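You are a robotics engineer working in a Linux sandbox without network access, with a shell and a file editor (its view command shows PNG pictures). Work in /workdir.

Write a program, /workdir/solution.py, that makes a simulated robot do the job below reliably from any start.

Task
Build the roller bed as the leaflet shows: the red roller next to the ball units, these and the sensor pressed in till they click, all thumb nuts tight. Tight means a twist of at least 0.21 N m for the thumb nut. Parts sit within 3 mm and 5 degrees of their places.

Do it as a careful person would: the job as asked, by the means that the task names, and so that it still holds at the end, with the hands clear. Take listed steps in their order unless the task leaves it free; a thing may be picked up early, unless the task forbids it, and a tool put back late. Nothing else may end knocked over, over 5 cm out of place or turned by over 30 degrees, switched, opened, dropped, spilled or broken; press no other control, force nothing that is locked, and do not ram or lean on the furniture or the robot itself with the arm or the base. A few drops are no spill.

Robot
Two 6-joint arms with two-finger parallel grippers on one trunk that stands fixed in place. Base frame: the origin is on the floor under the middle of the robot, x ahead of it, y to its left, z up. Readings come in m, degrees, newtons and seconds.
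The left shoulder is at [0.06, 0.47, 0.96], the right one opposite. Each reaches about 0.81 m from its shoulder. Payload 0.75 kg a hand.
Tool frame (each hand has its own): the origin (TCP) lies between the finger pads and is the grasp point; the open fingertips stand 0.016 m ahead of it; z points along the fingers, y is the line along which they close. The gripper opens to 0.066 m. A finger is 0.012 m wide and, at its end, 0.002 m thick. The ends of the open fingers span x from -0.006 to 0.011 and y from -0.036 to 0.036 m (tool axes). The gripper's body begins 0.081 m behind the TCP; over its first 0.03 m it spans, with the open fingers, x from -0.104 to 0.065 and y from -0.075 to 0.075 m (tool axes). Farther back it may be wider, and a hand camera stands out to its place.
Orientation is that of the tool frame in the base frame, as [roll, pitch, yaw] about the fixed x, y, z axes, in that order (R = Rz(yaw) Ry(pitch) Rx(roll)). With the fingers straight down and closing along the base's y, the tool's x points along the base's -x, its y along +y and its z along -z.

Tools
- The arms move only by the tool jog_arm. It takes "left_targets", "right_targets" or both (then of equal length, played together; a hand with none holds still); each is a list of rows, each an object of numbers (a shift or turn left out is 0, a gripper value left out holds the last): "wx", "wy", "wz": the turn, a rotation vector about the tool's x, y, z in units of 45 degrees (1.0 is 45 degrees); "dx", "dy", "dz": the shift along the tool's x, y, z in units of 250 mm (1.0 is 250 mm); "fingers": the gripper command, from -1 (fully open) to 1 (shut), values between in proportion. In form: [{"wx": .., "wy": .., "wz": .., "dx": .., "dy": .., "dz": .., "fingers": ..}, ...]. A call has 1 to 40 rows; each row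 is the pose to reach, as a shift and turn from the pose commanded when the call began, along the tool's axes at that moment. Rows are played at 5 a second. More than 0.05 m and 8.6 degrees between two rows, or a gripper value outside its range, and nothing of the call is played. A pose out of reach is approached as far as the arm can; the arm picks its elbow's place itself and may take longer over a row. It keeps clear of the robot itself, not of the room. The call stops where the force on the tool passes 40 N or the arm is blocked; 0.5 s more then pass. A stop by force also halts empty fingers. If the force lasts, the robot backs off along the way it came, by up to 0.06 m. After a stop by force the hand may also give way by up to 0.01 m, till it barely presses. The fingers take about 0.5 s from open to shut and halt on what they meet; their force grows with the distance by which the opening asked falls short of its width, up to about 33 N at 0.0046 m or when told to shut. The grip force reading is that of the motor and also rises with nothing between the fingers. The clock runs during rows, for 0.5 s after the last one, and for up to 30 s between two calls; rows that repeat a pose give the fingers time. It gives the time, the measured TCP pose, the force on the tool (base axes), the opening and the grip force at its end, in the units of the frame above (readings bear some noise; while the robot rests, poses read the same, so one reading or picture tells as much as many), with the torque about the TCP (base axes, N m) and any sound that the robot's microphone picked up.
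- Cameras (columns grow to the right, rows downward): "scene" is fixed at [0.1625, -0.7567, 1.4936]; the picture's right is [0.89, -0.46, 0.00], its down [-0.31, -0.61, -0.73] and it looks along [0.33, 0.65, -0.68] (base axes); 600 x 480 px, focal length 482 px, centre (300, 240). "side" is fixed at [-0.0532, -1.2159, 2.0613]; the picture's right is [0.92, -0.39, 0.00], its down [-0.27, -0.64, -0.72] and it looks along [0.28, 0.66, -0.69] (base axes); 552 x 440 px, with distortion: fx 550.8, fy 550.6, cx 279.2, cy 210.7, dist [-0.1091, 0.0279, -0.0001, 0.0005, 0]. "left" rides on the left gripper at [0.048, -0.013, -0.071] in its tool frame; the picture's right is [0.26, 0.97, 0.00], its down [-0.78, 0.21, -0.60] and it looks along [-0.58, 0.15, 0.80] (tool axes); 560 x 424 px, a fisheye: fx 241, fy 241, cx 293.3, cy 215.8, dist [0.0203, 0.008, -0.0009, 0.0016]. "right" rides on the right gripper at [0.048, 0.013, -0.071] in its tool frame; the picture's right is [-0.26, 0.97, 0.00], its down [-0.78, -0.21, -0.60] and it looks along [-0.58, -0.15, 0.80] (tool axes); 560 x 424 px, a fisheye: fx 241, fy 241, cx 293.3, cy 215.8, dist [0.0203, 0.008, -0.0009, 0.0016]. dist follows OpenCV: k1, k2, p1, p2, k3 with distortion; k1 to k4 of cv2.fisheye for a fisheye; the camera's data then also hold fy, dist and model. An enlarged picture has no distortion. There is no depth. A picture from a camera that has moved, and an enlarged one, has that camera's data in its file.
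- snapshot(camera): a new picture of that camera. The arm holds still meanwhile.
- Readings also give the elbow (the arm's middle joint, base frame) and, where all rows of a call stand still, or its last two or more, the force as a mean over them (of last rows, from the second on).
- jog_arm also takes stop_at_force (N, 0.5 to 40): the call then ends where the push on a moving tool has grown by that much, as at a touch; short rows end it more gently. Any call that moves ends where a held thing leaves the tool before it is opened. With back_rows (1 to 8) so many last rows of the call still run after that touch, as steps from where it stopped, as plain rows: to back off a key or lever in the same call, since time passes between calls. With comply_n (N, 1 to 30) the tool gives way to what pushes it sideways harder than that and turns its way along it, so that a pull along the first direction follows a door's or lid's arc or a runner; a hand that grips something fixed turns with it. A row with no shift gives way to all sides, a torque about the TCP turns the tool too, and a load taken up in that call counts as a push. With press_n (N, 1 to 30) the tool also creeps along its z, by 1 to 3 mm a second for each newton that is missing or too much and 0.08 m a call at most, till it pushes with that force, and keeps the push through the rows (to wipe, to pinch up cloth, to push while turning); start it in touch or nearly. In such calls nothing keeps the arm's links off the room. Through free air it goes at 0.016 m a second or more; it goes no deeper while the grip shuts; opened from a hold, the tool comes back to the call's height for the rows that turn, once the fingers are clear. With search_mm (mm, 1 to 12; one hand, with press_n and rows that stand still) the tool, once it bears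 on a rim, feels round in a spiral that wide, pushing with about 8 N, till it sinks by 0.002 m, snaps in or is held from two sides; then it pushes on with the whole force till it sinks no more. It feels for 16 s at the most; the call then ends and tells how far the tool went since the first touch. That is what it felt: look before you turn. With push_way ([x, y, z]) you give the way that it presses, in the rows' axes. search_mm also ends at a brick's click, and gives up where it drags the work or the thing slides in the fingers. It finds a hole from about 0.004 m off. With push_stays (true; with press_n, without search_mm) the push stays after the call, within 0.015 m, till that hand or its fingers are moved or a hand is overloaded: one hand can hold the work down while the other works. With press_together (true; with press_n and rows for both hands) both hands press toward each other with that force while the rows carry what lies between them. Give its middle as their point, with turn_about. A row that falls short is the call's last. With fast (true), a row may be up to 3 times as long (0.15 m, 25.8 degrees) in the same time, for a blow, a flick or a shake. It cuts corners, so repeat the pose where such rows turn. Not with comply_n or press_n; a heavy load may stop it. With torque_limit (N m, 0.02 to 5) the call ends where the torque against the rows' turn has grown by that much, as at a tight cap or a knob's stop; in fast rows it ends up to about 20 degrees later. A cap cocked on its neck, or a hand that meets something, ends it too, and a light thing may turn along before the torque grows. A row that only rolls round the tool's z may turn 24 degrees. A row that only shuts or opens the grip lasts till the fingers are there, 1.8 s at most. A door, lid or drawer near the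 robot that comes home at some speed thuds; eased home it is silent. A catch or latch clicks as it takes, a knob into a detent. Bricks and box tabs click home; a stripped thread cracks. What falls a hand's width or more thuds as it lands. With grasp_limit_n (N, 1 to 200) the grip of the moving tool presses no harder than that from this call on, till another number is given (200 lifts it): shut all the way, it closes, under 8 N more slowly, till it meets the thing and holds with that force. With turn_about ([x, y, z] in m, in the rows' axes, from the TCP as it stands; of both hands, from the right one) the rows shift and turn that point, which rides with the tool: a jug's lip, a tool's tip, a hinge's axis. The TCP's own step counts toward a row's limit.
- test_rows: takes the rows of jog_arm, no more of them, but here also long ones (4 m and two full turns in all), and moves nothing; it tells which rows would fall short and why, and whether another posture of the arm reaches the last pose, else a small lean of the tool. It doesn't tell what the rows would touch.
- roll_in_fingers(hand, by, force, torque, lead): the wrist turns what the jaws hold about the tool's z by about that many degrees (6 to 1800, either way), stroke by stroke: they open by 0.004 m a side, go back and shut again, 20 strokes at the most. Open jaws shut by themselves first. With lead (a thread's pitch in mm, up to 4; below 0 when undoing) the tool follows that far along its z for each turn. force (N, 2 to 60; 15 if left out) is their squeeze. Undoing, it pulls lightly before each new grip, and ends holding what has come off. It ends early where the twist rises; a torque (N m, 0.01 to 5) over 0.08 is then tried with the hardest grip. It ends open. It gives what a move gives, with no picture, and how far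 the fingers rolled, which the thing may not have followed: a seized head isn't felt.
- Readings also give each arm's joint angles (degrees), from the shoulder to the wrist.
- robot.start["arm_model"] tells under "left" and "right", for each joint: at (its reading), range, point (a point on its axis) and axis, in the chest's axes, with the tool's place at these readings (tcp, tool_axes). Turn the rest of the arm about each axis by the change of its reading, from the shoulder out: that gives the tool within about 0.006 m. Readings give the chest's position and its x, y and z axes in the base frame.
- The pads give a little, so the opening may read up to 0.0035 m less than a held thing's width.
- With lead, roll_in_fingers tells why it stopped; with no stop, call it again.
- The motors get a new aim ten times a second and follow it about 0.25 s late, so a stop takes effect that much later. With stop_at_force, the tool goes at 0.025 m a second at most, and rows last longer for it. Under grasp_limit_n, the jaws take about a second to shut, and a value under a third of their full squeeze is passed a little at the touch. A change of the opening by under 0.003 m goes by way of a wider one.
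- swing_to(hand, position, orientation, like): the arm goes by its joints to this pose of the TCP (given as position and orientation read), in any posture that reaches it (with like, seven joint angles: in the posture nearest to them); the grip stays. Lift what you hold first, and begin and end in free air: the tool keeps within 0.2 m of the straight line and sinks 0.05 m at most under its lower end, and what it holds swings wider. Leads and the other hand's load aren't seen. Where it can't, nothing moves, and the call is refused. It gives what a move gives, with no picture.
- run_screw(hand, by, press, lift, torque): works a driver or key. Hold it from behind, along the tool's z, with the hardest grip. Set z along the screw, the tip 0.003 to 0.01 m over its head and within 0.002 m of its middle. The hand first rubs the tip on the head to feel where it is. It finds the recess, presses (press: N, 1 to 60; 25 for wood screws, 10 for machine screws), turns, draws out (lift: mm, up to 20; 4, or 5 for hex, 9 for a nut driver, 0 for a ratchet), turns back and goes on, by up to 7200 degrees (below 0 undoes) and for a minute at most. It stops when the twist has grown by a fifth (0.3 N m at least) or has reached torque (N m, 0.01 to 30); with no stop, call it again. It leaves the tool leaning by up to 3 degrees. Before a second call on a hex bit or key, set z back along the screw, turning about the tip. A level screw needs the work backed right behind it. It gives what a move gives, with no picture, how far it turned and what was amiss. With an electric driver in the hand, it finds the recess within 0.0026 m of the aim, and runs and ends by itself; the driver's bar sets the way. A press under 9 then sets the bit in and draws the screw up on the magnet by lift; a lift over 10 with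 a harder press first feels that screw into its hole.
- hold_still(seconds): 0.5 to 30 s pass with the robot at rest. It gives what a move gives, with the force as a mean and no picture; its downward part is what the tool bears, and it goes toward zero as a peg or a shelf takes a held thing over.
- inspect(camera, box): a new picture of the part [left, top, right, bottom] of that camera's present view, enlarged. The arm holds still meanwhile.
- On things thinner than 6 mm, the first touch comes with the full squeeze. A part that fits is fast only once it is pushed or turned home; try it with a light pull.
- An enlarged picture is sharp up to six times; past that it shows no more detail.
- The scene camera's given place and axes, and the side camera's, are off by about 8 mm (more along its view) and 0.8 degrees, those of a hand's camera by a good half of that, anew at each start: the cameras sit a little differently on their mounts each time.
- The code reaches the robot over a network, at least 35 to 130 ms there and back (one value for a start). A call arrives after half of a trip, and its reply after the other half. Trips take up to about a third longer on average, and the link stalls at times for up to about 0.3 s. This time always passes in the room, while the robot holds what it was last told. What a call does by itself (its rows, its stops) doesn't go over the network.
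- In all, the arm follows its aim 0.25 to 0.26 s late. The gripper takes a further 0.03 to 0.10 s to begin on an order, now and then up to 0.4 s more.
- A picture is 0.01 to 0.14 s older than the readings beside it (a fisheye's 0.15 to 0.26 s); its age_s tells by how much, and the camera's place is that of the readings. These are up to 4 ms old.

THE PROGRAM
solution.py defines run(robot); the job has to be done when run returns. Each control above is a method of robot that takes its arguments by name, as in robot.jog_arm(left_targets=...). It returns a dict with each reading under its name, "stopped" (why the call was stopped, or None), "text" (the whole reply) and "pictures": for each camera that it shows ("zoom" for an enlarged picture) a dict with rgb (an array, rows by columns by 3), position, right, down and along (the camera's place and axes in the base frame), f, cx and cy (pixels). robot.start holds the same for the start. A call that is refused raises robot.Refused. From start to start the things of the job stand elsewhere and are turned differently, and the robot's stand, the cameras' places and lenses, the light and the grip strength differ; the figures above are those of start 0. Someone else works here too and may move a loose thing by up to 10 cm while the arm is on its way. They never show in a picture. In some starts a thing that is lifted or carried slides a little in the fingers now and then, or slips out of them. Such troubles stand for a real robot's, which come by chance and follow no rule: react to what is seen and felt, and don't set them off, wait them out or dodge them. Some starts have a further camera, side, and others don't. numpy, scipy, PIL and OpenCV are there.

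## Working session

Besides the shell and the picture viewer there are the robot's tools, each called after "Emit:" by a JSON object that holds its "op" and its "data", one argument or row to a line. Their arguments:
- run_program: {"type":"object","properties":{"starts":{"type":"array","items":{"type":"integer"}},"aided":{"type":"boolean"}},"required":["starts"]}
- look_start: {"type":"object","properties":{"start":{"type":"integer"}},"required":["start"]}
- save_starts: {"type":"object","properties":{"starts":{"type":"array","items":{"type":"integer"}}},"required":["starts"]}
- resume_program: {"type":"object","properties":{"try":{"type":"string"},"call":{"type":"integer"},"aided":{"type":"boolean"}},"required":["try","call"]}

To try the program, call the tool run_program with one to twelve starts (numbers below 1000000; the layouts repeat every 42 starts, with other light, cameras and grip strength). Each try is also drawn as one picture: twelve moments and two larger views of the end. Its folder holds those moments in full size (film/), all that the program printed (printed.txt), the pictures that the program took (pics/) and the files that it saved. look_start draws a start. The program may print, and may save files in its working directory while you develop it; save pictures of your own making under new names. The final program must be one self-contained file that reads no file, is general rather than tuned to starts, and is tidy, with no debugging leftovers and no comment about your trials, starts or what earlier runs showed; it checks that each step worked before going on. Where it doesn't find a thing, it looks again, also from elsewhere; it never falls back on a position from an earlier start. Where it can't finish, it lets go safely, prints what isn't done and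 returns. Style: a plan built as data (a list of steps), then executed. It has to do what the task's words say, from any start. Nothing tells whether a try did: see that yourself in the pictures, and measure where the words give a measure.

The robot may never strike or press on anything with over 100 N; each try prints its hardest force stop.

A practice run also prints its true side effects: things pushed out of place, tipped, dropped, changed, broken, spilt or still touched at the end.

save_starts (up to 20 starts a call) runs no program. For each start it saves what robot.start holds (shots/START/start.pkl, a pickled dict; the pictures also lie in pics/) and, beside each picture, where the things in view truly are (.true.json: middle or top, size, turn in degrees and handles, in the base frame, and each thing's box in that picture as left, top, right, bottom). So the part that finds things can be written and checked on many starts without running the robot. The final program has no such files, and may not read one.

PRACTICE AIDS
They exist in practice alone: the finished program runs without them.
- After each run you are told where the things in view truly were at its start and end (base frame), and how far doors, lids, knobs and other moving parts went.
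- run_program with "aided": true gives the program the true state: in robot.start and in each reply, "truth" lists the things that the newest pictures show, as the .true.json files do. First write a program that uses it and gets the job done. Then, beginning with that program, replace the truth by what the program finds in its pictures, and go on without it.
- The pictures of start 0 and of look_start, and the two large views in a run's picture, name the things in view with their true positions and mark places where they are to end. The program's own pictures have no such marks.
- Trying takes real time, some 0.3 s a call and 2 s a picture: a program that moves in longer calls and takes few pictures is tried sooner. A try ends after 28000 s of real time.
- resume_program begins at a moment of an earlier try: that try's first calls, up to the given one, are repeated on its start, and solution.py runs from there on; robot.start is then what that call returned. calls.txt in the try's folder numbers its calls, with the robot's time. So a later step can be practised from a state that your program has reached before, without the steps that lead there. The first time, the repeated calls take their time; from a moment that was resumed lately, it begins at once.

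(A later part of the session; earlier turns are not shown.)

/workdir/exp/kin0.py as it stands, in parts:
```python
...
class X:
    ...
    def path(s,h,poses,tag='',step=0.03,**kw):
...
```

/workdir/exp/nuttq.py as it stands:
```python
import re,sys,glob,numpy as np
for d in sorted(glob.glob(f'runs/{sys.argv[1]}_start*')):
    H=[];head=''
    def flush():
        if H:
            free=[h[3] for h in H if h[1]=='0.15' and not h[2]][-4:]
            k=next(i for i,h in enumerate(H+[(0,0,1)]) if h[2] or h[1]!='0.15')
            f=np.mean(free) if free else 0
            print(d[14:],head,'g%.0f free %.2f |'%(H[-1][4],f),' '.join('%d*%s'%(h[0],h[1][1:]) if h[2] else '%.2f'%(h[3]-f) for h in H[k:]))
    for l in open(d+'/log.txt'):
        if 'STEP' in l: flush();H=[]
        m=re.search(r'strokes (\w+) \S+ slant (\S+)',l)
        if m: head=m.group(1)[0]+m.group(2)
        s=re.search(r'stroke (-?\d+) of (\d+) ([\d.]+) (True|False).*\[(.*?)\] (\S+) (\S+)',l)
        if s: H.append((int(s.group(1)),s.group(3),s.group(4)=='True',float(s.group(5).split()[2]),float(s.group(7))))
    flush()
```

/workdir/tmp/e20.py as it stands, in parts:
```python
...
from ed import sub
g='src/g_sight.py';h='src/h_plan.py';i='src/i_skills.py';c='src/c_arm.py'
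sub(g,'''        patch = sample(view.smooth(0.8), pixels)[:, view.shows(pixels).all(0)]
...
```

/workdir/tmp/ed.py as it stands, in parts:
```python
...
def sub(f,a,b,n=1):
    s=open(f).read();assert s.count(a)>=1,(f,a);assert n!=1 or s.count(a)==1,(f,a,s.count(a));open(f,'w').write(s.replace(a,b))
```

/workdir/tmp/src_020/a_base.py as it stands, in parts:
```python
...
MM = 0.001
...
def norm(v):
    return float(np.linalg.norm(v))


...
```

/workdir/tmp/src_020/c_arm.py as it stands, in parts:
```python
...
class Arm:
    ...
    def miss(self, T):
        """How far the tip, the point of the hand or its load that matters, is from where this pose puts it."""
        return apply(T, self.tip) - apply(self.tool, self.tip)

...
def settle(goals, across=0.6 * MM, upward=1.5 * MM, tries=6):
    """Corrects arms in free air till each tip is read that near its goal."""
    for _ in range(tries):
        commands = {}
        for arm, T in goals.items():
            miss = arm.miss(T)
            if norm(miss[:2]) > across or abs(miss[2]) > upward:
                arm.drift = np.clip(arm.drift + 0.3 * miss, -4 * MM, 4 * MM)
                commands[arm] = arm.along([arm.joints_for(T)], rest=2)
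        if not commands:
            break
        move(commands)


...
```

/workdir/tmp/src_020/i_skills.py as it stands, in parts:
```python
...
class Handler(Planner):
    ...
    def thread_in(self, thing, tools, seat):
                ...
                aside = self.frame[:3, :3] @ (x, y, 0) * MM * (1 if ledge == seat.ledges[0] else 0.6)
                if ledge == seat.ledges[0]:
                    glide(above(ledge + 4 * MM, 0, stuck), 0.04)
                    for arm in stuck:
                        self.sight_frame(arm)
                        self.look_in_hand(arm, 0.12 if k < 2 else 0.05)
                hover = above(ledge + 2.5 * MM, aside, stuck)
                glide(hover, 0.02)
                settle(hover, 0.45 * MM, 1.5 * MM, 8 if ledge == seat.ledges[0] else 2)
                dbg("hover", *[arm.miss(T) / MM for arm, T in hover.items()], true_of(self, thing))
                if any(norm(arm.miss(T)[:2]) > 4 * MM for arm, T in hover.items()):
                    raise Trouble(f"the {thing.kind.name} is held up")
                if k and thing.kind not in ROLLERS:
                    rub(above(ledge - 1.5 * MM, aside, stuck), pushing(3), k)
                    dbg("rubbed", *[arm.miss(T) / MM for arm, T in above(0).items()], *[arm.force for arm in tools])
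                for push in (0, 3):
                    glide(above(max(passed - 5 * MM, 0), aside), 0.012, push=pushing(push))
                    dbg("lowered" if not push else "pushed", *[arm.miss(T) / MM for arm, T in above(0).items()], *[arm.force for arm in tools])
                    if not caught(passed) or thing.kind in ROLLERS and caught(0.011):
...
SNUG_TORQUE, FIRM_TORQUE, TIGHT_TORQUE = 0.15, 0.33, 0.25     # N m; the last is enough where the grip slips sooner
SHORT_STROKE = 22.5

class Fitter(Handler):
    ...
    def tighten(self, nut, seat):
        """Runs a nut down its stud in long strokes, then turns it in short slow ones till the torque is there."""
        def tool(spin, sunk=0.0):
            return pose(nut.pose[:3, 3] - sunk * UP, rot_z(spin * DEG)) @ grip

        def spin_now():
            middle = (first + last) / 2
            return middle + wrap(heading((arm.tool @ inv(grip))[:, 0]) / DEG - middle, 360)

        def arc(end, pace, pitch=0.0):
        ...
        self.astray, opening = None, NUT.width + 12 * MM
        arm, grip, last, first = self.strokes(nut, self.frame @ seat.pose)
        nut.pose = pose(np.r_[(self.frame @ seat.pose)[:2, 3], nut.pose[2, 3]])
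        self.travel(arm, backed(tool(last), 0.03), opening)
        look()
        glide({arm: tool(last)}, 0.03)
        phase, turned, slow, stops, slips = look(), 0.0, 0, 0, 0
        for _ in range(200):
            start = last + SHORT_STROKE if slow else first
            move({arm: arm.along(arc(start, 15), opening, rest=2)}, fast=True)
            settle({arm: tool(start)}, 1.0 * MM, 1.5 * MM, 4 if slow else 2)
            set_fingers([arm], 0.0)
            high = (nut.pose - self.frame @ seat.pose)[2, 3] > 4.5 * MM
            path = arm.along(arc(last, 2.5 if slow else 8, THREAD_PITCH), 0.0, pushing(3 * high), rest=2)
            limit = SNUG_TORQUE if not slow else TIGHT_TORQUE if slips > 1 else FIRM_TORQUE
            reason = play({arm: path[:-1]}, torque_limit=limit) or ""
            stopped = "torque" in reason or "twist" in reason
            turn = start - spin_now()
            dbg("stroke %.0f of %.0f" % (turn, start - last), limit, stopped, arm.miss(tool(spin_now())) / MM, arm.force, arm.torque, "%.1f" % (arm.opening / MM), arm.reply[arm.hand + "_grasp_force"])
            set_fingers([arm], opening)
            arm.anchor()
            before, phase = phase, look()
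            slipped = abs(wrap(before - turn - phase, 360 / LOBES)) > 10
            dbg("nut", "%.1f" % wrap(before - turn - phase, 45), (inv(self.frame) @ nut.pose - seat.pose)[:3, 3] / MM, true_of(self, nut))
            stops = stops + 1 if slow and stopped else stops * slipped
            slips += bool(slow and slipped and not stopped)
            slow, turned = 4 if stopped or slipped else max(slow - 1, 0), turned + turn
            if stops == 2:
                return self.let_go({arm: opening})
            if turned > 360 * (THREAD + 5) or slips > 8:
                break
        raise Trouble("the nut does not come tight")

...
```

```bash
cd /workdir; python3 - <<'EOF'
import sys;sys.path.insert(0,'tmp')
from ed import sub
i='src/i_skills.py';c='src/c_arm.py'
sub(c,'''    """Corrects arms in free air till each tip is read that near its goal."""
    for _ in range(tries):
        commands = {}
''','''    """Corrects arms in free air till each tip is read that near its goal; later tries ask for less."""
    for k in range(tries):
        commands, leeway = {}, max(1, k / 5)
''')
sub(c,'norm(miss[:2]) > across or abs(miss[2]) > upward:','norm(miss[:2]) > leeway * across or abs(miss[2]) > upward:')
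sub(i,'8 if ledge == seat.ledges[0] else 2','13 if ledge == seat.ledges[0] else 2')
sub(i,'norm(arm.miss(T)[:2]) > 4 * MM','norm(arm.miss(T)[:2]) > 5 * MM')
sub(i,'SHORT_STROKE = 22.5','SLOW_STROKE = 67.5                                            # degrees; the jaws pass a flat between two lobes')
sub(i,'start = last + SHORT_STROKE if slow else first','start = min(last + SLOW_STROKE, first) if slow else first')
sub(i,'TIGHT_TORQUE if slips > 1 else','TIGHT_TORQUE if slips > 2 else')
sub(i,'or slips > 8:','or slips > 10:')
sub(i,'then turns it in short slow ones till','then in slow ones till')
EOF
./build.sh exp/x0.py; (./py mock.py 10 & ./py mock.py 9; wait)
```

```text
The roller bed is built.
10 ok time 1057 calls 425 pics 189
The roller bed is built.
9 ok time 1021 calls 388 pics 171
```

Emit:
{"op": "run_program", "data": {
  "starts": [20,21,22,23,24,25,26,27,28,29]
}}

```text
start 20: the program ran to its end; ended at 2170 s after 1186 calls; force stops 1, the hardest at 40 N; side effects: none; picture: runs/023_start20/film.png
truly, at the start (base frame, m): steel roller middle [0.685, 0.514, 0.756], turned -66.0 degrees; steel roller middle [0.485, 0.405, 0.761], turned -90.0 degrees; steel roller middle [0.485, 0.305, 0.761], turned -90.0 degrees; steel roller middle [0.604, 0.228, 0.758], turned -115.0 degrees; brake roller middle [0.485, 0.355, 0.761], turned -90.0 degrees; guide rail middle [0.311, 0.028, 0.747], turned -89.0 degrees; guide rail middle [0.376, -0.128, 0.747], turned -92.0 degrees; ball unit middle [0.52, -0.24, 0.76], turned -90.0 degrees; ball unit middle [0.52, -0.36, 0.76], turned -90.0 degrees; pallet sensor middle [0.627, -0.304, 0.753], turned 12.0 degrees; thumb nut middle [0.409, -0.13, 0.749], turned -105.0 degrees;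 thumb nut middle [0.467, -0.244, 0.764], turned 41.0 degrees; thumb nut middle [0.45, -0.327, 0.764], turned -90.0 degrees; thumb nut middle [0.366, -0.352, 0.749], turned -35.0 degrees; nut board middle [0.485, -0.3, 0.748], turned -90.0 degrees; roller rest middle [0.485, 0.355, 0.745], turned -90.0 degrees
truly, at the end (base frame, m): steel roller middle [0.525, 0.092, 0.778], turned -90.0 degrees; steel roller middle [0.525, 0.04, 0.778], turned 90.0 degrees; steel roller middle [0.526, 0.144, 0.778], turned -90.0 degrees; steel roller middle [0.526, -0.012, 0.778], turned -90.0 degrees; brake roller middle [0.525, -0.064, 0.778], turned 90.0 degrees; guide rail middle [0.597, 0.02, 0.792], turned -90.0 degrees; guide rail middle [0.453, 0.019, 0.792], turned -90.0 degrees; ball unit middle [0.561, -0.12, 0.779], turned -98.0 degrees; ball unit middle [0.489, -0.12, 0.779], turned -82.0 degrees; pallet sensor middle [0.525, -0.12, 0.777], turned 35.0 degrees; thumb nut middle [0.597, 0.17, 0.807], turned -81.0 degrees; thumb nut middle [0.597, -0.13, 0.807], turned 59.0 degrees; thumb nut middle [0.453, -0.13, 0.807], turned 76.0 degrees; thumb nut middle [0.453, 0.17, 0.807], turned -4.0 degrees; roller rest middle [0.485, 0.355, 0.745], turned -90.0 degrees; nut board middle [0.485, -0.3, 0.748], turned -90.0 degrees
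lay in steel roller 2: the steel roller has left the fingers
tighten the near left thumb nut: stopped in row 9 (right hand): the force on the tool passed its limit at 40 N (the readings are from after the stop); the commanded pose is now the measured one
The roller bed is built.

start 21: the program ran to its end; ended at 1138 s after 526 calls; force stops 0; side effects: none; picture: runs/023_start21/film.png
truly, at the start (base frame, m): steel roller middle [0.3, 0.358, 0.756], turned -177.0 degrees; steel roller middle [0.441, 0.291, 0.761], turned -117.0 degrees; steel roller middle [0.395, 0.202, 0.761], turned -117.0 degrees; steel roller middle [0.372, 0.158, 0.761], turned -117.0 degrees; brake roller middle [0.418, 0.247, 0.761], turned -117.0 degrees; guide rail middle [0.27, -0.104, 0.747], turned -90.0 degrees; guide rail middle [0.337, -0.08, 0.747], turned -97.0 degrees; ball unit middle [0.605, -0.241, 0.755], turned -29.0 degrees; ball unit middle [0.513, -0.395, 0.752], turned -92.0 degrees; pallet sensor middle [0.576, -0.344, 0.753], turned -173.0 degrees; thumb nut middle [0.349, -0.305, 0.764], turned 92.0 degrees; thumb nut middle [0.325, -0.36, 0.749], turned -24.0 degrees; thumb nut middle [0.35, -0.429, 0.764], turned -58.0 degrees; thumb nut middle [0.351, -0.487, 0.764], turned 131.0 degrees; nut board middle [0.412, -0.382, 0.748], turned -88.0 degrees; roller rest middle [0.418, 0.247, 0.745], turned -117.0 degrees
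truly, at the end (base frame, m): steel roller middle [0.474, 0.044, 0.778], turned 90.0 degrees; steel roller middle [0.475, -0.008, 0.778], turned 90.0 degrees; steel roller middle [0.474, -0.06, 0.778], turned 90.0 degrees; steel roller middle [0.474, -0.112, 0.778], turned 90.0 degrees; brake roller middle [0.476, -0.164, 0.778], turned -90.0 degrees; guide rail middle [0.547, -0.081, 0.792], turned -90.0 degrees; guide rail middle [0.339, -0.083, 0.747], turned -98.0 degrees; ball unit middle [0.511, -0.22, 0.779], turned -29.0 degrees; ball unit middle [0.439, -0.22, 0.779], turned 116.0 degrees; pallet sensor middle [0.475, -0.22, 0.777], turned -157.0 degrees; thumb nut middle [0.349, -0.305, 0.764], turned 92.0 degrees; thumb nut middle [0.325, -0.36, 0.749], turned -24.0 degrees; thumb nut middle [0.35, -0.429, 0.764], turned -58.0 degrees; thumb nut middle [0.351, -0.487, 0.764], turned 131.0 degrees; nut board middle [0.412, -0.382, 0.748], turned -88.0 degrees; roller rest middle [0.418, 0.247, 0.745], turned -117.0 degrees
put on the near guide rail: the right arm did not get to where it was sent
put on the near guide rail: the fingers do not get round the guide rail
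put on the near guide rail: the right arm did not get to where it was sent
put on the near guide rail: the right arm did not get to where it was sent
put on the near guide rail: the right arm did not get to where it was sent
put on the near guide rail: the fingers do not get round the guide rail
put on the near guide rail: the right arm did not get to where it was sent
put on the near guide rail: the right arm did not get to where it was sent
put on the near guide rail: the right arm did not get to where it was sent
put on the near guide rail: the fingers do not get round the guide rail
Not done: put on the near guide rail; tighten the far left thumb nut; tighten the far right thumb nut; tighten the near left thumb nut; tighten the near right thumb nut

start 22: the program ran to its end; ended at 2290 s after 1259 calls; force stops 0; side effects: none; picture: runs/023_start22/film.png
truly, at the start (base frame, m): steel roller middle [0.39, 0.386, 0.756], turned 111.0 degrees; steel roller middle [0.463, 0.286, 0.761], turned -82.0 degrees; steel roller middle [0.477, 0.187, 0.761], turned -82.0 degrees; steel roller middle [0.51, 0.082, 0.762], turned -156.0 degrees; brake roller middle [0.47, 0.237, 0.761], turned -82.0 degrees; guide rail middle [0.317, -0.064, 0.747], turned -93.0 degrees; guide rail middle [0.372, -0.109, 0.747], turned -88.0 degrees; ball unit middle [0.638, -0.266, 0.755], turned 168.0 degrees; ball unit middle [0.679, -0.437, 0.755], turned -77.0 degrees; pallet sensor middle [0.52, -0.4, 0.758], turned -90.0 degrees; thumb nut middle [0.449, -0.276, 0.749], turned 163.0 degrees; thumb nut middle [0.38, -0.356, 0.749], turned 71.0 degrees; thumb nut middle [0.375, -0.465, 0.749], turned -103.0 degrees; thumb nut middle [0.396, -0.513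, 0.749], turned 96.0 degrees; nut board middle [0.485, -0.4, 0.748], turned -90.0 degrees; roller rest middle [0.47, 0.237, 0.745], turned -82.0 degrees
truly, at the end (base frame, m): steel roller middle [0.525, -0.008, 0.778], turned -90.0 degrees; steel roller middle [0.525, -0.06, 0.778], turned 90.0 degrees; steel roller middle [0.526, -0.112, 0.778], turned -90.0 degrees; steel roller middle [0.526, 0.044, 0.778], turned -90.0 degrees; brake roller middle [0.525, -0.164, 0.778], turned -90.0 degrees; guide rail middle [0.598, -0.08, 0.792], turned -90.0 degrees; guide rail middle [0.453, -0.081, 0.792], turned -90.0 degrees; ball unit middle [0.561, -0.22, 0.779], turned -165.0 degrees; ball unit middle [0.489, -0.22, 0.779], turned 12.0 degrees; pallet sensor middle [0.525, -0.22, 0.777], turned -67.0 degrees; thumb nut middle [0.597, 0.07, 0.807], turned 81.0 degrees; thumb nut middle [0.597, -0.23, 0.807], turned -103.0 degrees; thumb nut middle [0.453, 0.07, 0.807], turned -2.0 degrees; thumb nut middle [0.453, -0.23, 0.807], turned 82.0 degrees; nut board middle [0.485, -0.4, 0.748], turned -90.0 degrees; roller rest middle [0.469, 0.237, 0.745], turned -82.0 degrees
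press in the near ball unit: stopped in row 8 (right hand): the held thing left the tool; the commanded pose is now the measured one
lay in steel roller 4: stopped in row 12 (left hand): the held thing left the tool; the commanded pose is now the measured one
The roller bed is built.

start 23: the program ran to its end; ended at 2069 s after 1063 calls; force stops 0; side effects: none; picture: runs/023_start23/film.png
truly, at the start (base frame, m): steel roller middle [0.327, 0.416, 0.756], turned -82.0 degrees; steel roller middle [0.52, 0.434, 0.761], turned -88.0 degrees; steel roller middle [0.524, 0.334, 0.761], turned -88.0 degrees; steel roller middle [0.511, 0.228, 0.756], turned 106.0 degrees; brake roller middle [0.522, 0.384, 0.761], turned -88.0 degrees; guide rail middle [0.28, -0.018, 0.747], turned 86.0 degrees; guide rail middle [0.335, 0.02, 0.747], turned -90.0 degrees; ball unit middle [0.539, -0.271, 0.76], turned -82.0 degrees; ball unit middle [0.556, -0.39, 0.76], turned -82.0 degrees; pallet sensor middle [0.548, -0.33, 0.758], turned -82.0 degrees; thumb nut middle [0.365, -0.142, 0.749], turned -110.0 degrees; thumb nut middle [0.332, -0.284, 0.749], turned -130.0 degrees; thumb nut middle [0.298, -0.35, 0.749], turned 105.0 degrees; thumb nut middle [0.552, -0.449, 0.754], turned -145.0 degrees; nut board middle [0.513, -0.335, 0.748], turned -82.0 degrees; roller rest middle [0.522, 0.384, 0.745], turned -88.0 degrees
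truly, at the end (base frame, m): steel roller middle [0.476, 0.144, 0.778], turned -90.0 degrees; steel roller middle [0.474, 0.092, 0.778], turned -90.0 degrees; steel roller middle [0.476, 0.04, 0.778], turned -90.0 degrees; steel roller middle [0.474, -0.012, 0.778], turned -90.0 degrees; brake roller middle [0.475, -0.064, 0.778], turned 90.0 degrees; guide rail middle [0.547, 0.02, 0.792], turned 90.0 degrees; guide rail middle [0.403, 0.02, 0.792], turned -90.0 degrees; ball unit middle [0.511, -0.12, 0.779], turned -81.0 degrees; ball unit middle [0.439, -0.12, 0.779], turned -66.0 degrees; pallet sensor middle [0.475, -0.12, 0.777], turned -59.0 degrees; thumb nut middle [0.403, -0.13, 0.807], turned 109.0 degrees; thumb nut middle [0.547, 0.17, 0.807], turned -111.0 degrees; thumb nut middle [0.403, 0.17, 0.807], turned -101.0 degrees; thumb nut middle [0.547, -0.13, 0.807], turned 172.0 degrees; roller rest middle [0.522, 0.384, 0.745], turned -88.0 degrees; nut board middle [0.513, -0.335, 0.748], turned -82.0 degrees
tighten the far left thumb nut: the left hand finds no free way
The roller bed is built.

start 24: the program ran to its end; ended at 2273 s after 1146 calls; force stops 0; side effects: none; picture: runs/023_start24/film.png
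truly, at the start (base frame, m): steel roller middle [0.528, 0.383, 0.761], turned -121.0 degrees; steel roller middle [0.503, 0.34, 0.761], turned -121.0 degrees; steel roller middle [0.451, 0.254, 0.761], turned -121.0 degrees; steel roller middle [0.489, 0.086, 0.762], turned 142.0 degrees; brake roller middle [0.477, 0.297, 0.761], turned -121.0 degrees; guide rail middle [0.278, -0.017, 0.747], turned -95.0 degrees; guide rail middle [0.352, -0.028, 0.747], turned -97.0 degrees; ball unit middle [0.542, -0.328, 0.76], turned -104.0 degrees; ball unit middle [0.513, -0.445, 0.76], turned -104.0 degrees; pallet sensor middle [0.528, -0.386, 0.758], turned -104.0 degrees; thumb nut middle [0.295, -0.264, 0.749], turned -25.0 degrees; thumb nut middle [0.376, -0.335, 0.749], turned -105.0 degrees; thumb nut middle [0.315, -0.458, 0.749], turned -135.0 degrees; thumb nut middle [0.314, -0.512, 0.749], turned 72.0 degrees; roller rest middle [0.477, 0.297, 0.745], turned -121.0 degrees; nut board middle [0.494, -0.378, 0.748], turned -104.0 degrees
truly, at the end (base frame, m): steel roller middle [0.476, 0.044, 0.778], turned -90.0 degrees; steel roller middle [0.476, -0.008, 0.778], turned -90.0 degrees; steel roller middle [0.475, -0.112, 0.778], turned -90.0 degrees; steel roller middle [0.476, -0.06, 0.778], turned 90.0 degrees; brake roller middle [0.475, -0.164, 0.778], turned -90.0 degrees; guide rail middle [0.547, -0.079, 0.792], turned -90.0 degrees; guide rail middle [0.403, -0.08, 0.792], turned -90.0 degrees; ball unit middle [0.511, -0.22, 0.779], turned -97.0 degrees; ball unit middle [0.439, -0.22, 0.779], turned -81.0 degrees; pallet sensor middle [0.475, -0.22, 0.777], turned -82.0 degrees; thumb nut middle [0.547, 0.07, 0.807], turned 49.0 degrees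; thumb nut middle [0.547, -0.23, 0.807], turned 33.0 degrees; thumb nut middle [0.403, 0.07, 0.807], turned 98.0 degrees; thumb nut middle [0.403, -0.23, 0.807], turned 97.0 degrees; nut board middle [0.494, -0.378, 0.748], turned -104.0 degrees; roller rest middle [0.478, 0.298, 0.745], turned -121.0 degrees
The roller bed is built.

start 25: the program ran to its end; ended at 2439 s after 1319 calls; force stops 0; side effects: none; picture: runs/023_start25/film.png
truly, at the start (base frame, m): steel roller middle [0.621, 0.41, 0.756], turned -51.0 degrees; steel roller middle [0.416, 0.356, 0.761], turned -108.0 degrees; steel roller middle [0.386, 0.261, 0.761], turned -108.0 degrees; steel roller middle [0.37, 0.213, 0.761], turned -108.0 degrees; brake roller middle [0.401, 0.308, 0.761], turned -108.0 degrees; guide rail middle [0.323, -0.064, 0.747], turned -84.0 degrees; guide rail middle [0.387, -0.009, 0.747], turned -89.0 degrees; ball unit middle [0.643, -0.249, 0.755], turned -147.0 degrees; ball unit middle [0.709, -0.343, 0.755], turned -160.0 degrees; pallet sensor middle [0.711, -0.266, 0.753], turned -157.0 degrees; thumb nut middle [0.381, -0.241, 0.754], turned -93.0 degrees; thumb nut middle [0.43, -0.353, 0.764], turned -92.0 degrees; thumb nut middle [0.428, -0.406, 0.764], turned -92.0 degrees; thumb nut middle [0.438, -0.507, 0.749], turned -40.0 degrees; roller rest middle [0.401, 0.308, 0.745], turned -108.0 degrees; nut board middle [0.464, -0.381, 0.748], turned -92.0 degrees
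truly, at the end (base frame, m): steel roller middle [0.526, 0.094, 0.778], turned -90.0 degrees; steel roller middle [0.525, 0.042, 0.778], turned 90.0 degrees; steel roller middle [0.526, -0.01, 0.778], turned 90.0 degrees; steel roller middle [0.526, -0.062, 0.778], turned 90.0 degrees; brake roller middle [0.525, -0.114, 0.778], turned -90.0 degrees; guide rail middle [0.597, -0.031, 0.792], turned -90.0 degrees; guide rail middle [0.453, -0.029, 0.792], turned -90.0 degrees; ball unit middle [0.561, -0.17, 0.779], turned -139.0 degrees; ball unit middle [0.489, -0.17, 0.779], turned -180.0 degrees; pallet sensor middle [0.525, -0.17, 0.777], turned 174.0 degrees; thumb nut middle [0.597, 0.12, 0.807], turned 23.0 degrees; thumb nut middle [0.597, -0.18, 0.807], turned -110.0 degrees; thumb nut middle [0.453, 0.12, 0.807], turned 70.0 degrees; thumb nut middle [0.453, -0.18, 0.807], turned 48.0 degrees; nut board middle [0.464, -0.381, 0.748], turned -92.0 degrees; roller rest middle [0.401, 0.308, 0.745], turned -108.0 degrees
tighten the far right thumb nut: the thumb nut is not under the hand
The roller bed is built.

start 26: the program ran to its end; ended at 1938 s after 961 calls; force stops 0; side effects: none; picture: runs/023_start26/film.png
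truly, at the start (base frame, m): steel roller middle [0.383, 0.422, 0.761], turned -63.0 degrees; steel roller middle [0.406, 0.377, 0.761], turned -63.0 degrees; steel roller middle [0.451, 0.288, 0.761], turned -63.0 degrees; steel roller middle [0.481, 0.164, 0.756], turned -89.0 degrees; brake roller middle [0.429, 0.333, 0.761], turned -63.0 degrees; guide rail middle [0.239, -0.305, 0.747], turned -93.0 degrees; guide rail middle [0.251, 0.044, 0.747], turned -88.0 degrees; ball unit middle [0.458, -0.261, 0.76], turned -79.0 degrees; ball unit middle [0.462, -0.483, 0.755], turned 126.0 degrees; pallet sensor middle [0.47, -0.32, 0.758], turned -79.0 degrees; thumb nut middle [0.35, -0.251, 0.764], turned -171.0 degrees; thumb nut middle [0.292, -0.352, 0.749], turned -21.0 degrees; thumb nut middle [0.286, -0.407, 0.749], turned 141.0 degrees; thumb nut middle [0.336, -0.489, 0.749], turned -76.0 degrees; nut board middle [0.435, -0.327, 0.748], turned -79.0 degrees; roller rest middle [0.429, 0.333, 0.745], turned -63.0 degrees
truly, at the end (base frame, m): steel roller middle [0.426, 0.094, 0.778], turned -90.0 degrees; steel roller middle [0.425, 0.043, 0.778], turned -90.0 degrees; steel roller middle [0.426, -0.01, 0.778], turned -90.0 degrees; steel roller middle [0.426, -0.062, 0.778], turned -90.0 degrees; brake roller middle [0.425, -0.114, 0.778], turned 90.0 degrees; guide rail middle [0.353, -0.03, 0.792], turned -90.0 degrees; guide rail middle [0.497, -0.03, 0.792], turned -90.0 degrees; ball unit middle [0.461, -0.17, 0.779], turned -101.0 degrees; ball unit middle [0.389, -0.17, 0.779], turned 146.0 degrees; pallet sensor middle [0.425, -0.17, 0.777], turned -64.0 degrees; thumb nut middle [0.497, 0.12, 0.807], turned 73.0 degrees; thumb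 nut middle [0.497, -0.18, 0.807], turned -47.0 degrees; thumb nut middle [0.353, 0.12, 0.807], turned -68.0 degrees; thumb nut middle [0.353, -0.18, 0.807], turned -65.0 degrees; roller rest middle [0.428, 0.333, 0.745], turned -63.0 degrees; nut board middle [0.435, -0.327, 0.748], turned -79.0 degrees
lay in the red roller: there is no room to grip the red roller
lay in the red roller: there is no room to grip the red roller
lay in the red roller: there is no room to grip the red roller
lay in the red roller: there is no room to grip the red roller
put on the far guide rail: there is no room to grip the rail
The roller bed is built.

start 27: the program ran to its end; ended at 1205 s after 594 calls; force stops 0; side effects: none; picture: runs/023_start27/film.png
truly, at the start (base frame, m): steel roller middle [0.594, 0.463, 0.756], turned -149.0 degrees; steel roller middle [0.553, 0.299, 0.761], turned -86.0 degrees; steel roller middle [0.559, 0.199, 0.761], turned -86.0 degrees; steel roller middle [0.562, 0.149, 0.761], turned -86.0 degrees; brake roller middle [0.556, 0.249, 0.761], turned -86.0 degrees; guide rail middle [0.444, -0.076, 0.747], turned -90.0 degrees; guide rail middle [0.498, -0.058, 0.747], turned -88.0 degrees; ball unit middle [0.659, -0.31, 0.76], turned -76.0 degrees; ball unit middle [0.562, -0.562, 0.755], turned -21.0 degrees; pallet sensor middle [0.673, -0.369, 0.758], turned -76.0 degrees; thumb nut middle [0.53, -0.274, 0.754], turned 1.0 degrees; thumb nut middle [0.606, -0.42, 0.764], turned -161.0 degrees; thumb nut middle [0.469, -0.46, 0.749], turned 49.0 degrees; thumb nut middle [0.625, -0.486, 0.764], turned 23.0 degrees; roller rest middle [0.556, 0.249, 0.745], turned -86.0 degrees
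truly, at the end (base frame, m): steel roller middle [0.594, 0.463, 0.756], turned -149.0 degrees; steel roller middle [0.553, 0.299, 0.761], turned -86.0 degrees; steel roller middle [0.625, -0.06, 0.778], turned -90.0 degrees; steel roller middle [0.625, -0.112, 0.778], turned -90.0 degrees; brake roller middle [0.625, -0.164, 0.778], turned -90.0 degrees; guide rail middle [0.445, -0.078, 0.747], turned -90.0 degrees; guide rail middle [0.498, -0.06, 0.747], turned -88.0 degrees; ball unit middle [0.661, -0.22, 0.779], turned -69.0 degrees; ball unit middle [0.589, -0.22, 0.779], turned -165.0 degrees; pallet sensor middle [0.625, -0.22, 0.777], turned -61.0 degrees; thumb nut middle [0.53, -0.274, 0.754], turned 1.0 degrees; thumb nut middle [0.606, -0.42, 0.764], turned -161.0 degrees; thumb nut middle [0.469, -0.46, 0.749], turned 49.0 degrees; thumb nut middle [0.624, -0.487, 0.764], turned 24.0 degrees
press in the near ball unit: the ball unit has left the fingers
press in the near ball unit: the ball unit does not go in
lay in steel roller 3: there is no room to grip the steel roller
lay in steel roller 3: there is no room to grip the steel roller
lay in steel roller 3: there is no room to grip the steel roller
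lay in steel roller 3: there is no room to grip the steel roller
lay in steel roller 3: there is no room to grip the steel roller
lay in steel roller 3: there is no room to grip the steel roller
lay in steel roller 3: there is no room to grip the steel roller
lay in steel roller 3: there is no room to grip the steel roller
lay in steel roller 3: there is no room to grip the steel roller
lay in steel roller 3: there is no room to grip the steel roller
Not done: lay in steel roller 3; lay in steel roller 4; put on the far guide rail; put on the near guide rail; tighten the far left thumb nut; tighten the far right thumb nut; tighten the near left thumb nut; tighten the near right thumb nut

start 28: the program ran to its end; ended at 2326 s after 1300 calls; force stops 0; side effects: none; picture: runs/023_start28/film.png
truly, at the start (base frame, m): steel roller middle [0.481, 0.457, 0.759], turned 52.0 degrees; steel roller middle [0.517, 0.36, 0.761], turned -88.0 degrees; steel roller middle [0.521, 0.26, 0.761], turned -88.0 degrees; steel roller middle [0.447, 0.159, 0.756], turned -83.0 degrees; brake roller middle [0.519, 0.31, 0.761], turned -88.0 degrees; guide rail middle [0.377, -0.042, 0.747], turned -89.0 degrees; guide rail middle [0.418, -0.034, 0.747], turned -89.0 degrees; ball unit middle [0.577, -0.284, 0.76], turned -96.0 degrees; ball unit middle [0.663, -0.492, 0.755], turned -174.0 degrees; pallet sensor middle [0.571, -0.344, 0.758], turned -96.0 degrees; thumb nut middle [0.52, -0.297, 0.764], turned -22.0 degrees; thumb nut middle [0.404, -0.358, 0.749], turned 86.0 degrees; thumb nut middle [0.52, -0.366, 0.764], turned -95.0 degrees; thumb nut middle [0.409, -0.406, 0.749], turned 39.0 degrees; roller rest middle [0.519, 0.31, 0.745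], turned -88.0 degrees
truly, at the end (base frame, m): steel roller middle [0.576, 0.094, 0.778], turned -90.0 degrees; steel roller middle [0.574, 0.042, 0.778], turned 90.0 degrees; steel roller middle [0.576, -0.01, 0.778], turned 90.0 degrees; steel roller middle [0.575, -0.062, 0.778], turned 90.0 degrees; brake roller middle [0.576, -0.114, 0.778], turned -90.0 degrees; guide rail middle [0.647, -0.03, 0.792], turned -90.0 degrees; guide rail middle [0.503, -0.031, 0.792], turned -90.0 degrees; ball unit middle [0.611, -0.17, 0.779], turned -96.0 degrees; ball unit middle [0.539, -0.17, 0.779], turned -151.0 degrees; pallet sensor middle [0.575, -0.17, 0.777], turned -72.0 degrees; thumb nut middle [0.647, 0.12, 0.807], turned 44.0 degrees; thumb nut middle [0.503, 0.12, 0.807], turned -167.0 degrees; thumb nut middle [0.647, -0.18, 0.807], turned -63.0 degrees; thumb nut middle [0.503, -0.18, 0.807], turned 4.0 degrees; nut board middle [0.536, -0.341, 0.748], turned -96.0 degrees; roller rest middle [0.519, 0.31, 0.745], turned -88.0 degrees
The roller bed is built.

start 29: the program ran to its end; ended at 2104 s after 1133 calls; force stops 0; side effects: none; picture: runs/023_start29/film.png
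truly, at the start (base frame, m): steel roller middle [0.471, 0.545, 0.758], turned 56.0 degrees; steel roller middle [0.529, 0.445, 0.761], turned -83.0 degrees; steel roller middle [0.541, 0.346, 0.761], turned -83.0 degrees; steel roller middle [0.503, 0.222, 0.756], turned 82.0 degrees; brake roller middle [0.535, 0.396, 0.761], turned -83.0 degrees; guide rail middle [0.335, -0.086, 0.747], turned -90.0 degrees; guide rail middle [0.388, 0.061, 0.747], turned -88.0 degrees; ball unit middle [0.52, -0.24, 0.76], turned -90.0 degrees; ball unit middle [0.652, -0.345, 0.755], turned 119.0 degrees; pallet sensor middle [0.632, -0.275, 0.753], turned -112.0 degrees; thumb nut middle [0.384, -0.253, 0.749], turned 96.0 degrees; thumb nut middle [0.45, -0.273, 0.764], turned -90.0 degrees; thumb nut middle [0.475, -0.332, 0.764], turned 165.0 degrees; thumb nut middle [0.428, -0.442, 0.749], turned -68.0 degrees; nut board middle [0.485, -0.3, 0.748], turned -90.0 degrees; roller rest middle [0.535, 0.396, 0.745], turned -83.0 degrees
truly, at the end (base frame, m): steel roller middle [0.525, 0.144, 0.778], turned 90.0 degrees; steel roller middle [0.525, 0.092, 0.778], turned -90.0 degrees; steel roller middle [0.525, 0.04, 0.778], turned -90.0 degrees; steel roller middle [0.526, -0.012, 0.778], turned -90.0 degrees; brake roller middle [0.526, -0.064, 0.778], turned 90.0 degrees; guide rail middle [0.597, 0.019, 0.792], turned -90.0 degrees; guide rail middle [0.453, 0.02, 0.792], turned -90.0 degrees; ball unit middle [0.561, -0.12, 0.779], turned -98.0 degrees; ball unit middle [0.489, -0.12, 0.779], turned 126.0 degrees; pallet sensor middle [0.525, -0.12, 0.777], turned -97.0 degrees; thumb nut middle [0.453, 0.17, 0.807], turned 124.0 degrees; thumb nut middle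 [0.597, 0.17, 0.807], turned -83.0 degrees; thumb nut middle [0.597, -0.13, 0.807], turned 146.0 degrees; thumb nut middle [0.453, -0.13, 0.807], turned 135.0 degrees; roller rest middle [0.535, 0.396, 0.745], turned -83.0 degrees; nut board middle [0.485, -0.3, 0.748], turned -90.0 degrees
tighten the far right thumb nut: the thumb nut is not under the hand
The roller bed is built.
```

```bash
cd /workdir && ls && wc -l src/* && cat lg rng build.sh && python3 exp/nuttq.py 023
```

```text
__pycache__
build.sh
dev.py
exp
lg
lib.py
mock.py
mont.py
pics
py
rng
runs
sc.py
shots
show.py
solution.py
src
start0
tab.py
tmp
   106 src/a_base.py
   334 src/b_vision.py
   307 src/c_arm.py
   193 src/d_shapes.py
    90 src/e_calib.py
   195 src/f_cell.py
   427 src/g_sight.py
   203 src/h_plan.py
   500 src/i_skills.py
    64 src/j_main.py
  2419 total
#!/bin/sh
# lg run start [grep -v pattern]
grep -v -E "${3:-NOTHING}" /workdir/runs/$1_start$2/log.txt | sed -E 's/ +/ /g; s/\[ /[/g; s/ \]/]/g; s/\. / /g; s/\.\]/]/g'
#!/bin/sh
# rng run start from to [exclude]
/workdir/lg $1 $2 "$5" | awk -v a=$3 -v b=$4 '{n=substr($1,2)+0} n>=a && n<=b' | cut -c1-${W:-150}
#!/bin/sh
cd /workdir; cat src/*.py dev.py "$@" > solution.py; python3 -m py_compile solution.py
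20 l25 g32 free 0.10 | 31*.15 15*.33 13*.33
20 r35 g33 free 0.11 | 45*.15 2*.33 2*.33
20 l-5 g34 free 0.10 | 167*.15 4*.33 3*.33
20 r0 g33 free 0.06 | 155*.15 11*.33 15*.33
22 l35 g33 free 0.13 | -0.01 -0.07 0.00 -0.03 0.01 0.00 -0.01 0.04 0.00 0.03 0.02 0.01 0.02 -0.04 0.00 0.01 0.02 -0.01 -0.03 0.03 0.00 0.03 -0.01 0.00 0.01 0.01 0.04 -0.04 -0.02 0.03 0.03 13*.15 12*.33 15*.33
22 r15 g32 free 0.06 | 155*.15 7*.33 15*.33
22 l0 g33 free 0.04 | 165*.15 27*.33 5*.33
22 r0 g33 free 0.01 | 161*.15 10*.33 2*.33
23 l0 g32 free 0.03 | 168*.15 42*.33 16*.33
23 r15 g31 free 0.08 | 45*.15 11*.33 0.07 24*.33
23 l-5 g32 free 0.07 | 150*.15 19*.33 4*.33
23 r-5 g32 free 0.00 | 148*.15 15*.33 18*.33
24 l35 g29 free 0.16 | 42*.15 1*.33 2*.33
24 r0 g29 free 0.07 | 168*.15 28*.33 2*.33
24 l-5 g28 free 0.07 | 176*.15 23*.33 2*.33
24 r-5 g29 free 0.02 | 150*.15 24*.33 2*.33
25 l25 g26 free 0.13 | 3*.15 0.15 0.03 15*.33 -0.02 14*.25
25 r20 g26 free 0.05 | 17*.15 9*.33 0.11 0.11 0.13 0.17 0.13 23*.25
25 l0 g26 free 0.03 | 199*.15 0.33 6*.33 36*.33
25 r0 g26 free 0.06 | 154*.15 54*.33 23*.33
26 l0 g33 free 0.03 | 172*.15 34*.33 4*.33
26 r0 g34 free 0.06 | 169*.15 19*.33 2*.33
26 l0 g33 free -0.01 | 177*.15 15*.33 16*.33
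26 r-5 g33 free -0.01 | 161*.15 8*.33 1*.33
28 l40 g24 free 0.14 | 50*.15 20*.33 0.24 0.20 0.23 2*.25
28 r30 g24 free 0.16 | 15*.15 16*.33 19*.33
28 l5 g23 free 0.08 | 162*.15 33*.33 2*.33
28 r0 g24 free 0.06 | 162*.15 13*.33 0.22 22*.33
29 l25 g33 free 0.09 | 46*.15 0.18 0.08 50*.33 18*.33
29 r30 g33 free 0.10 | 44*.15 0.18 3*.33 3*.33
29 l-5 g33 free 0.06 | 168*.15 5*.33 3*.33
29 r-5 g33 free 0.03 | 162*.15 9*.33 8*.33
```

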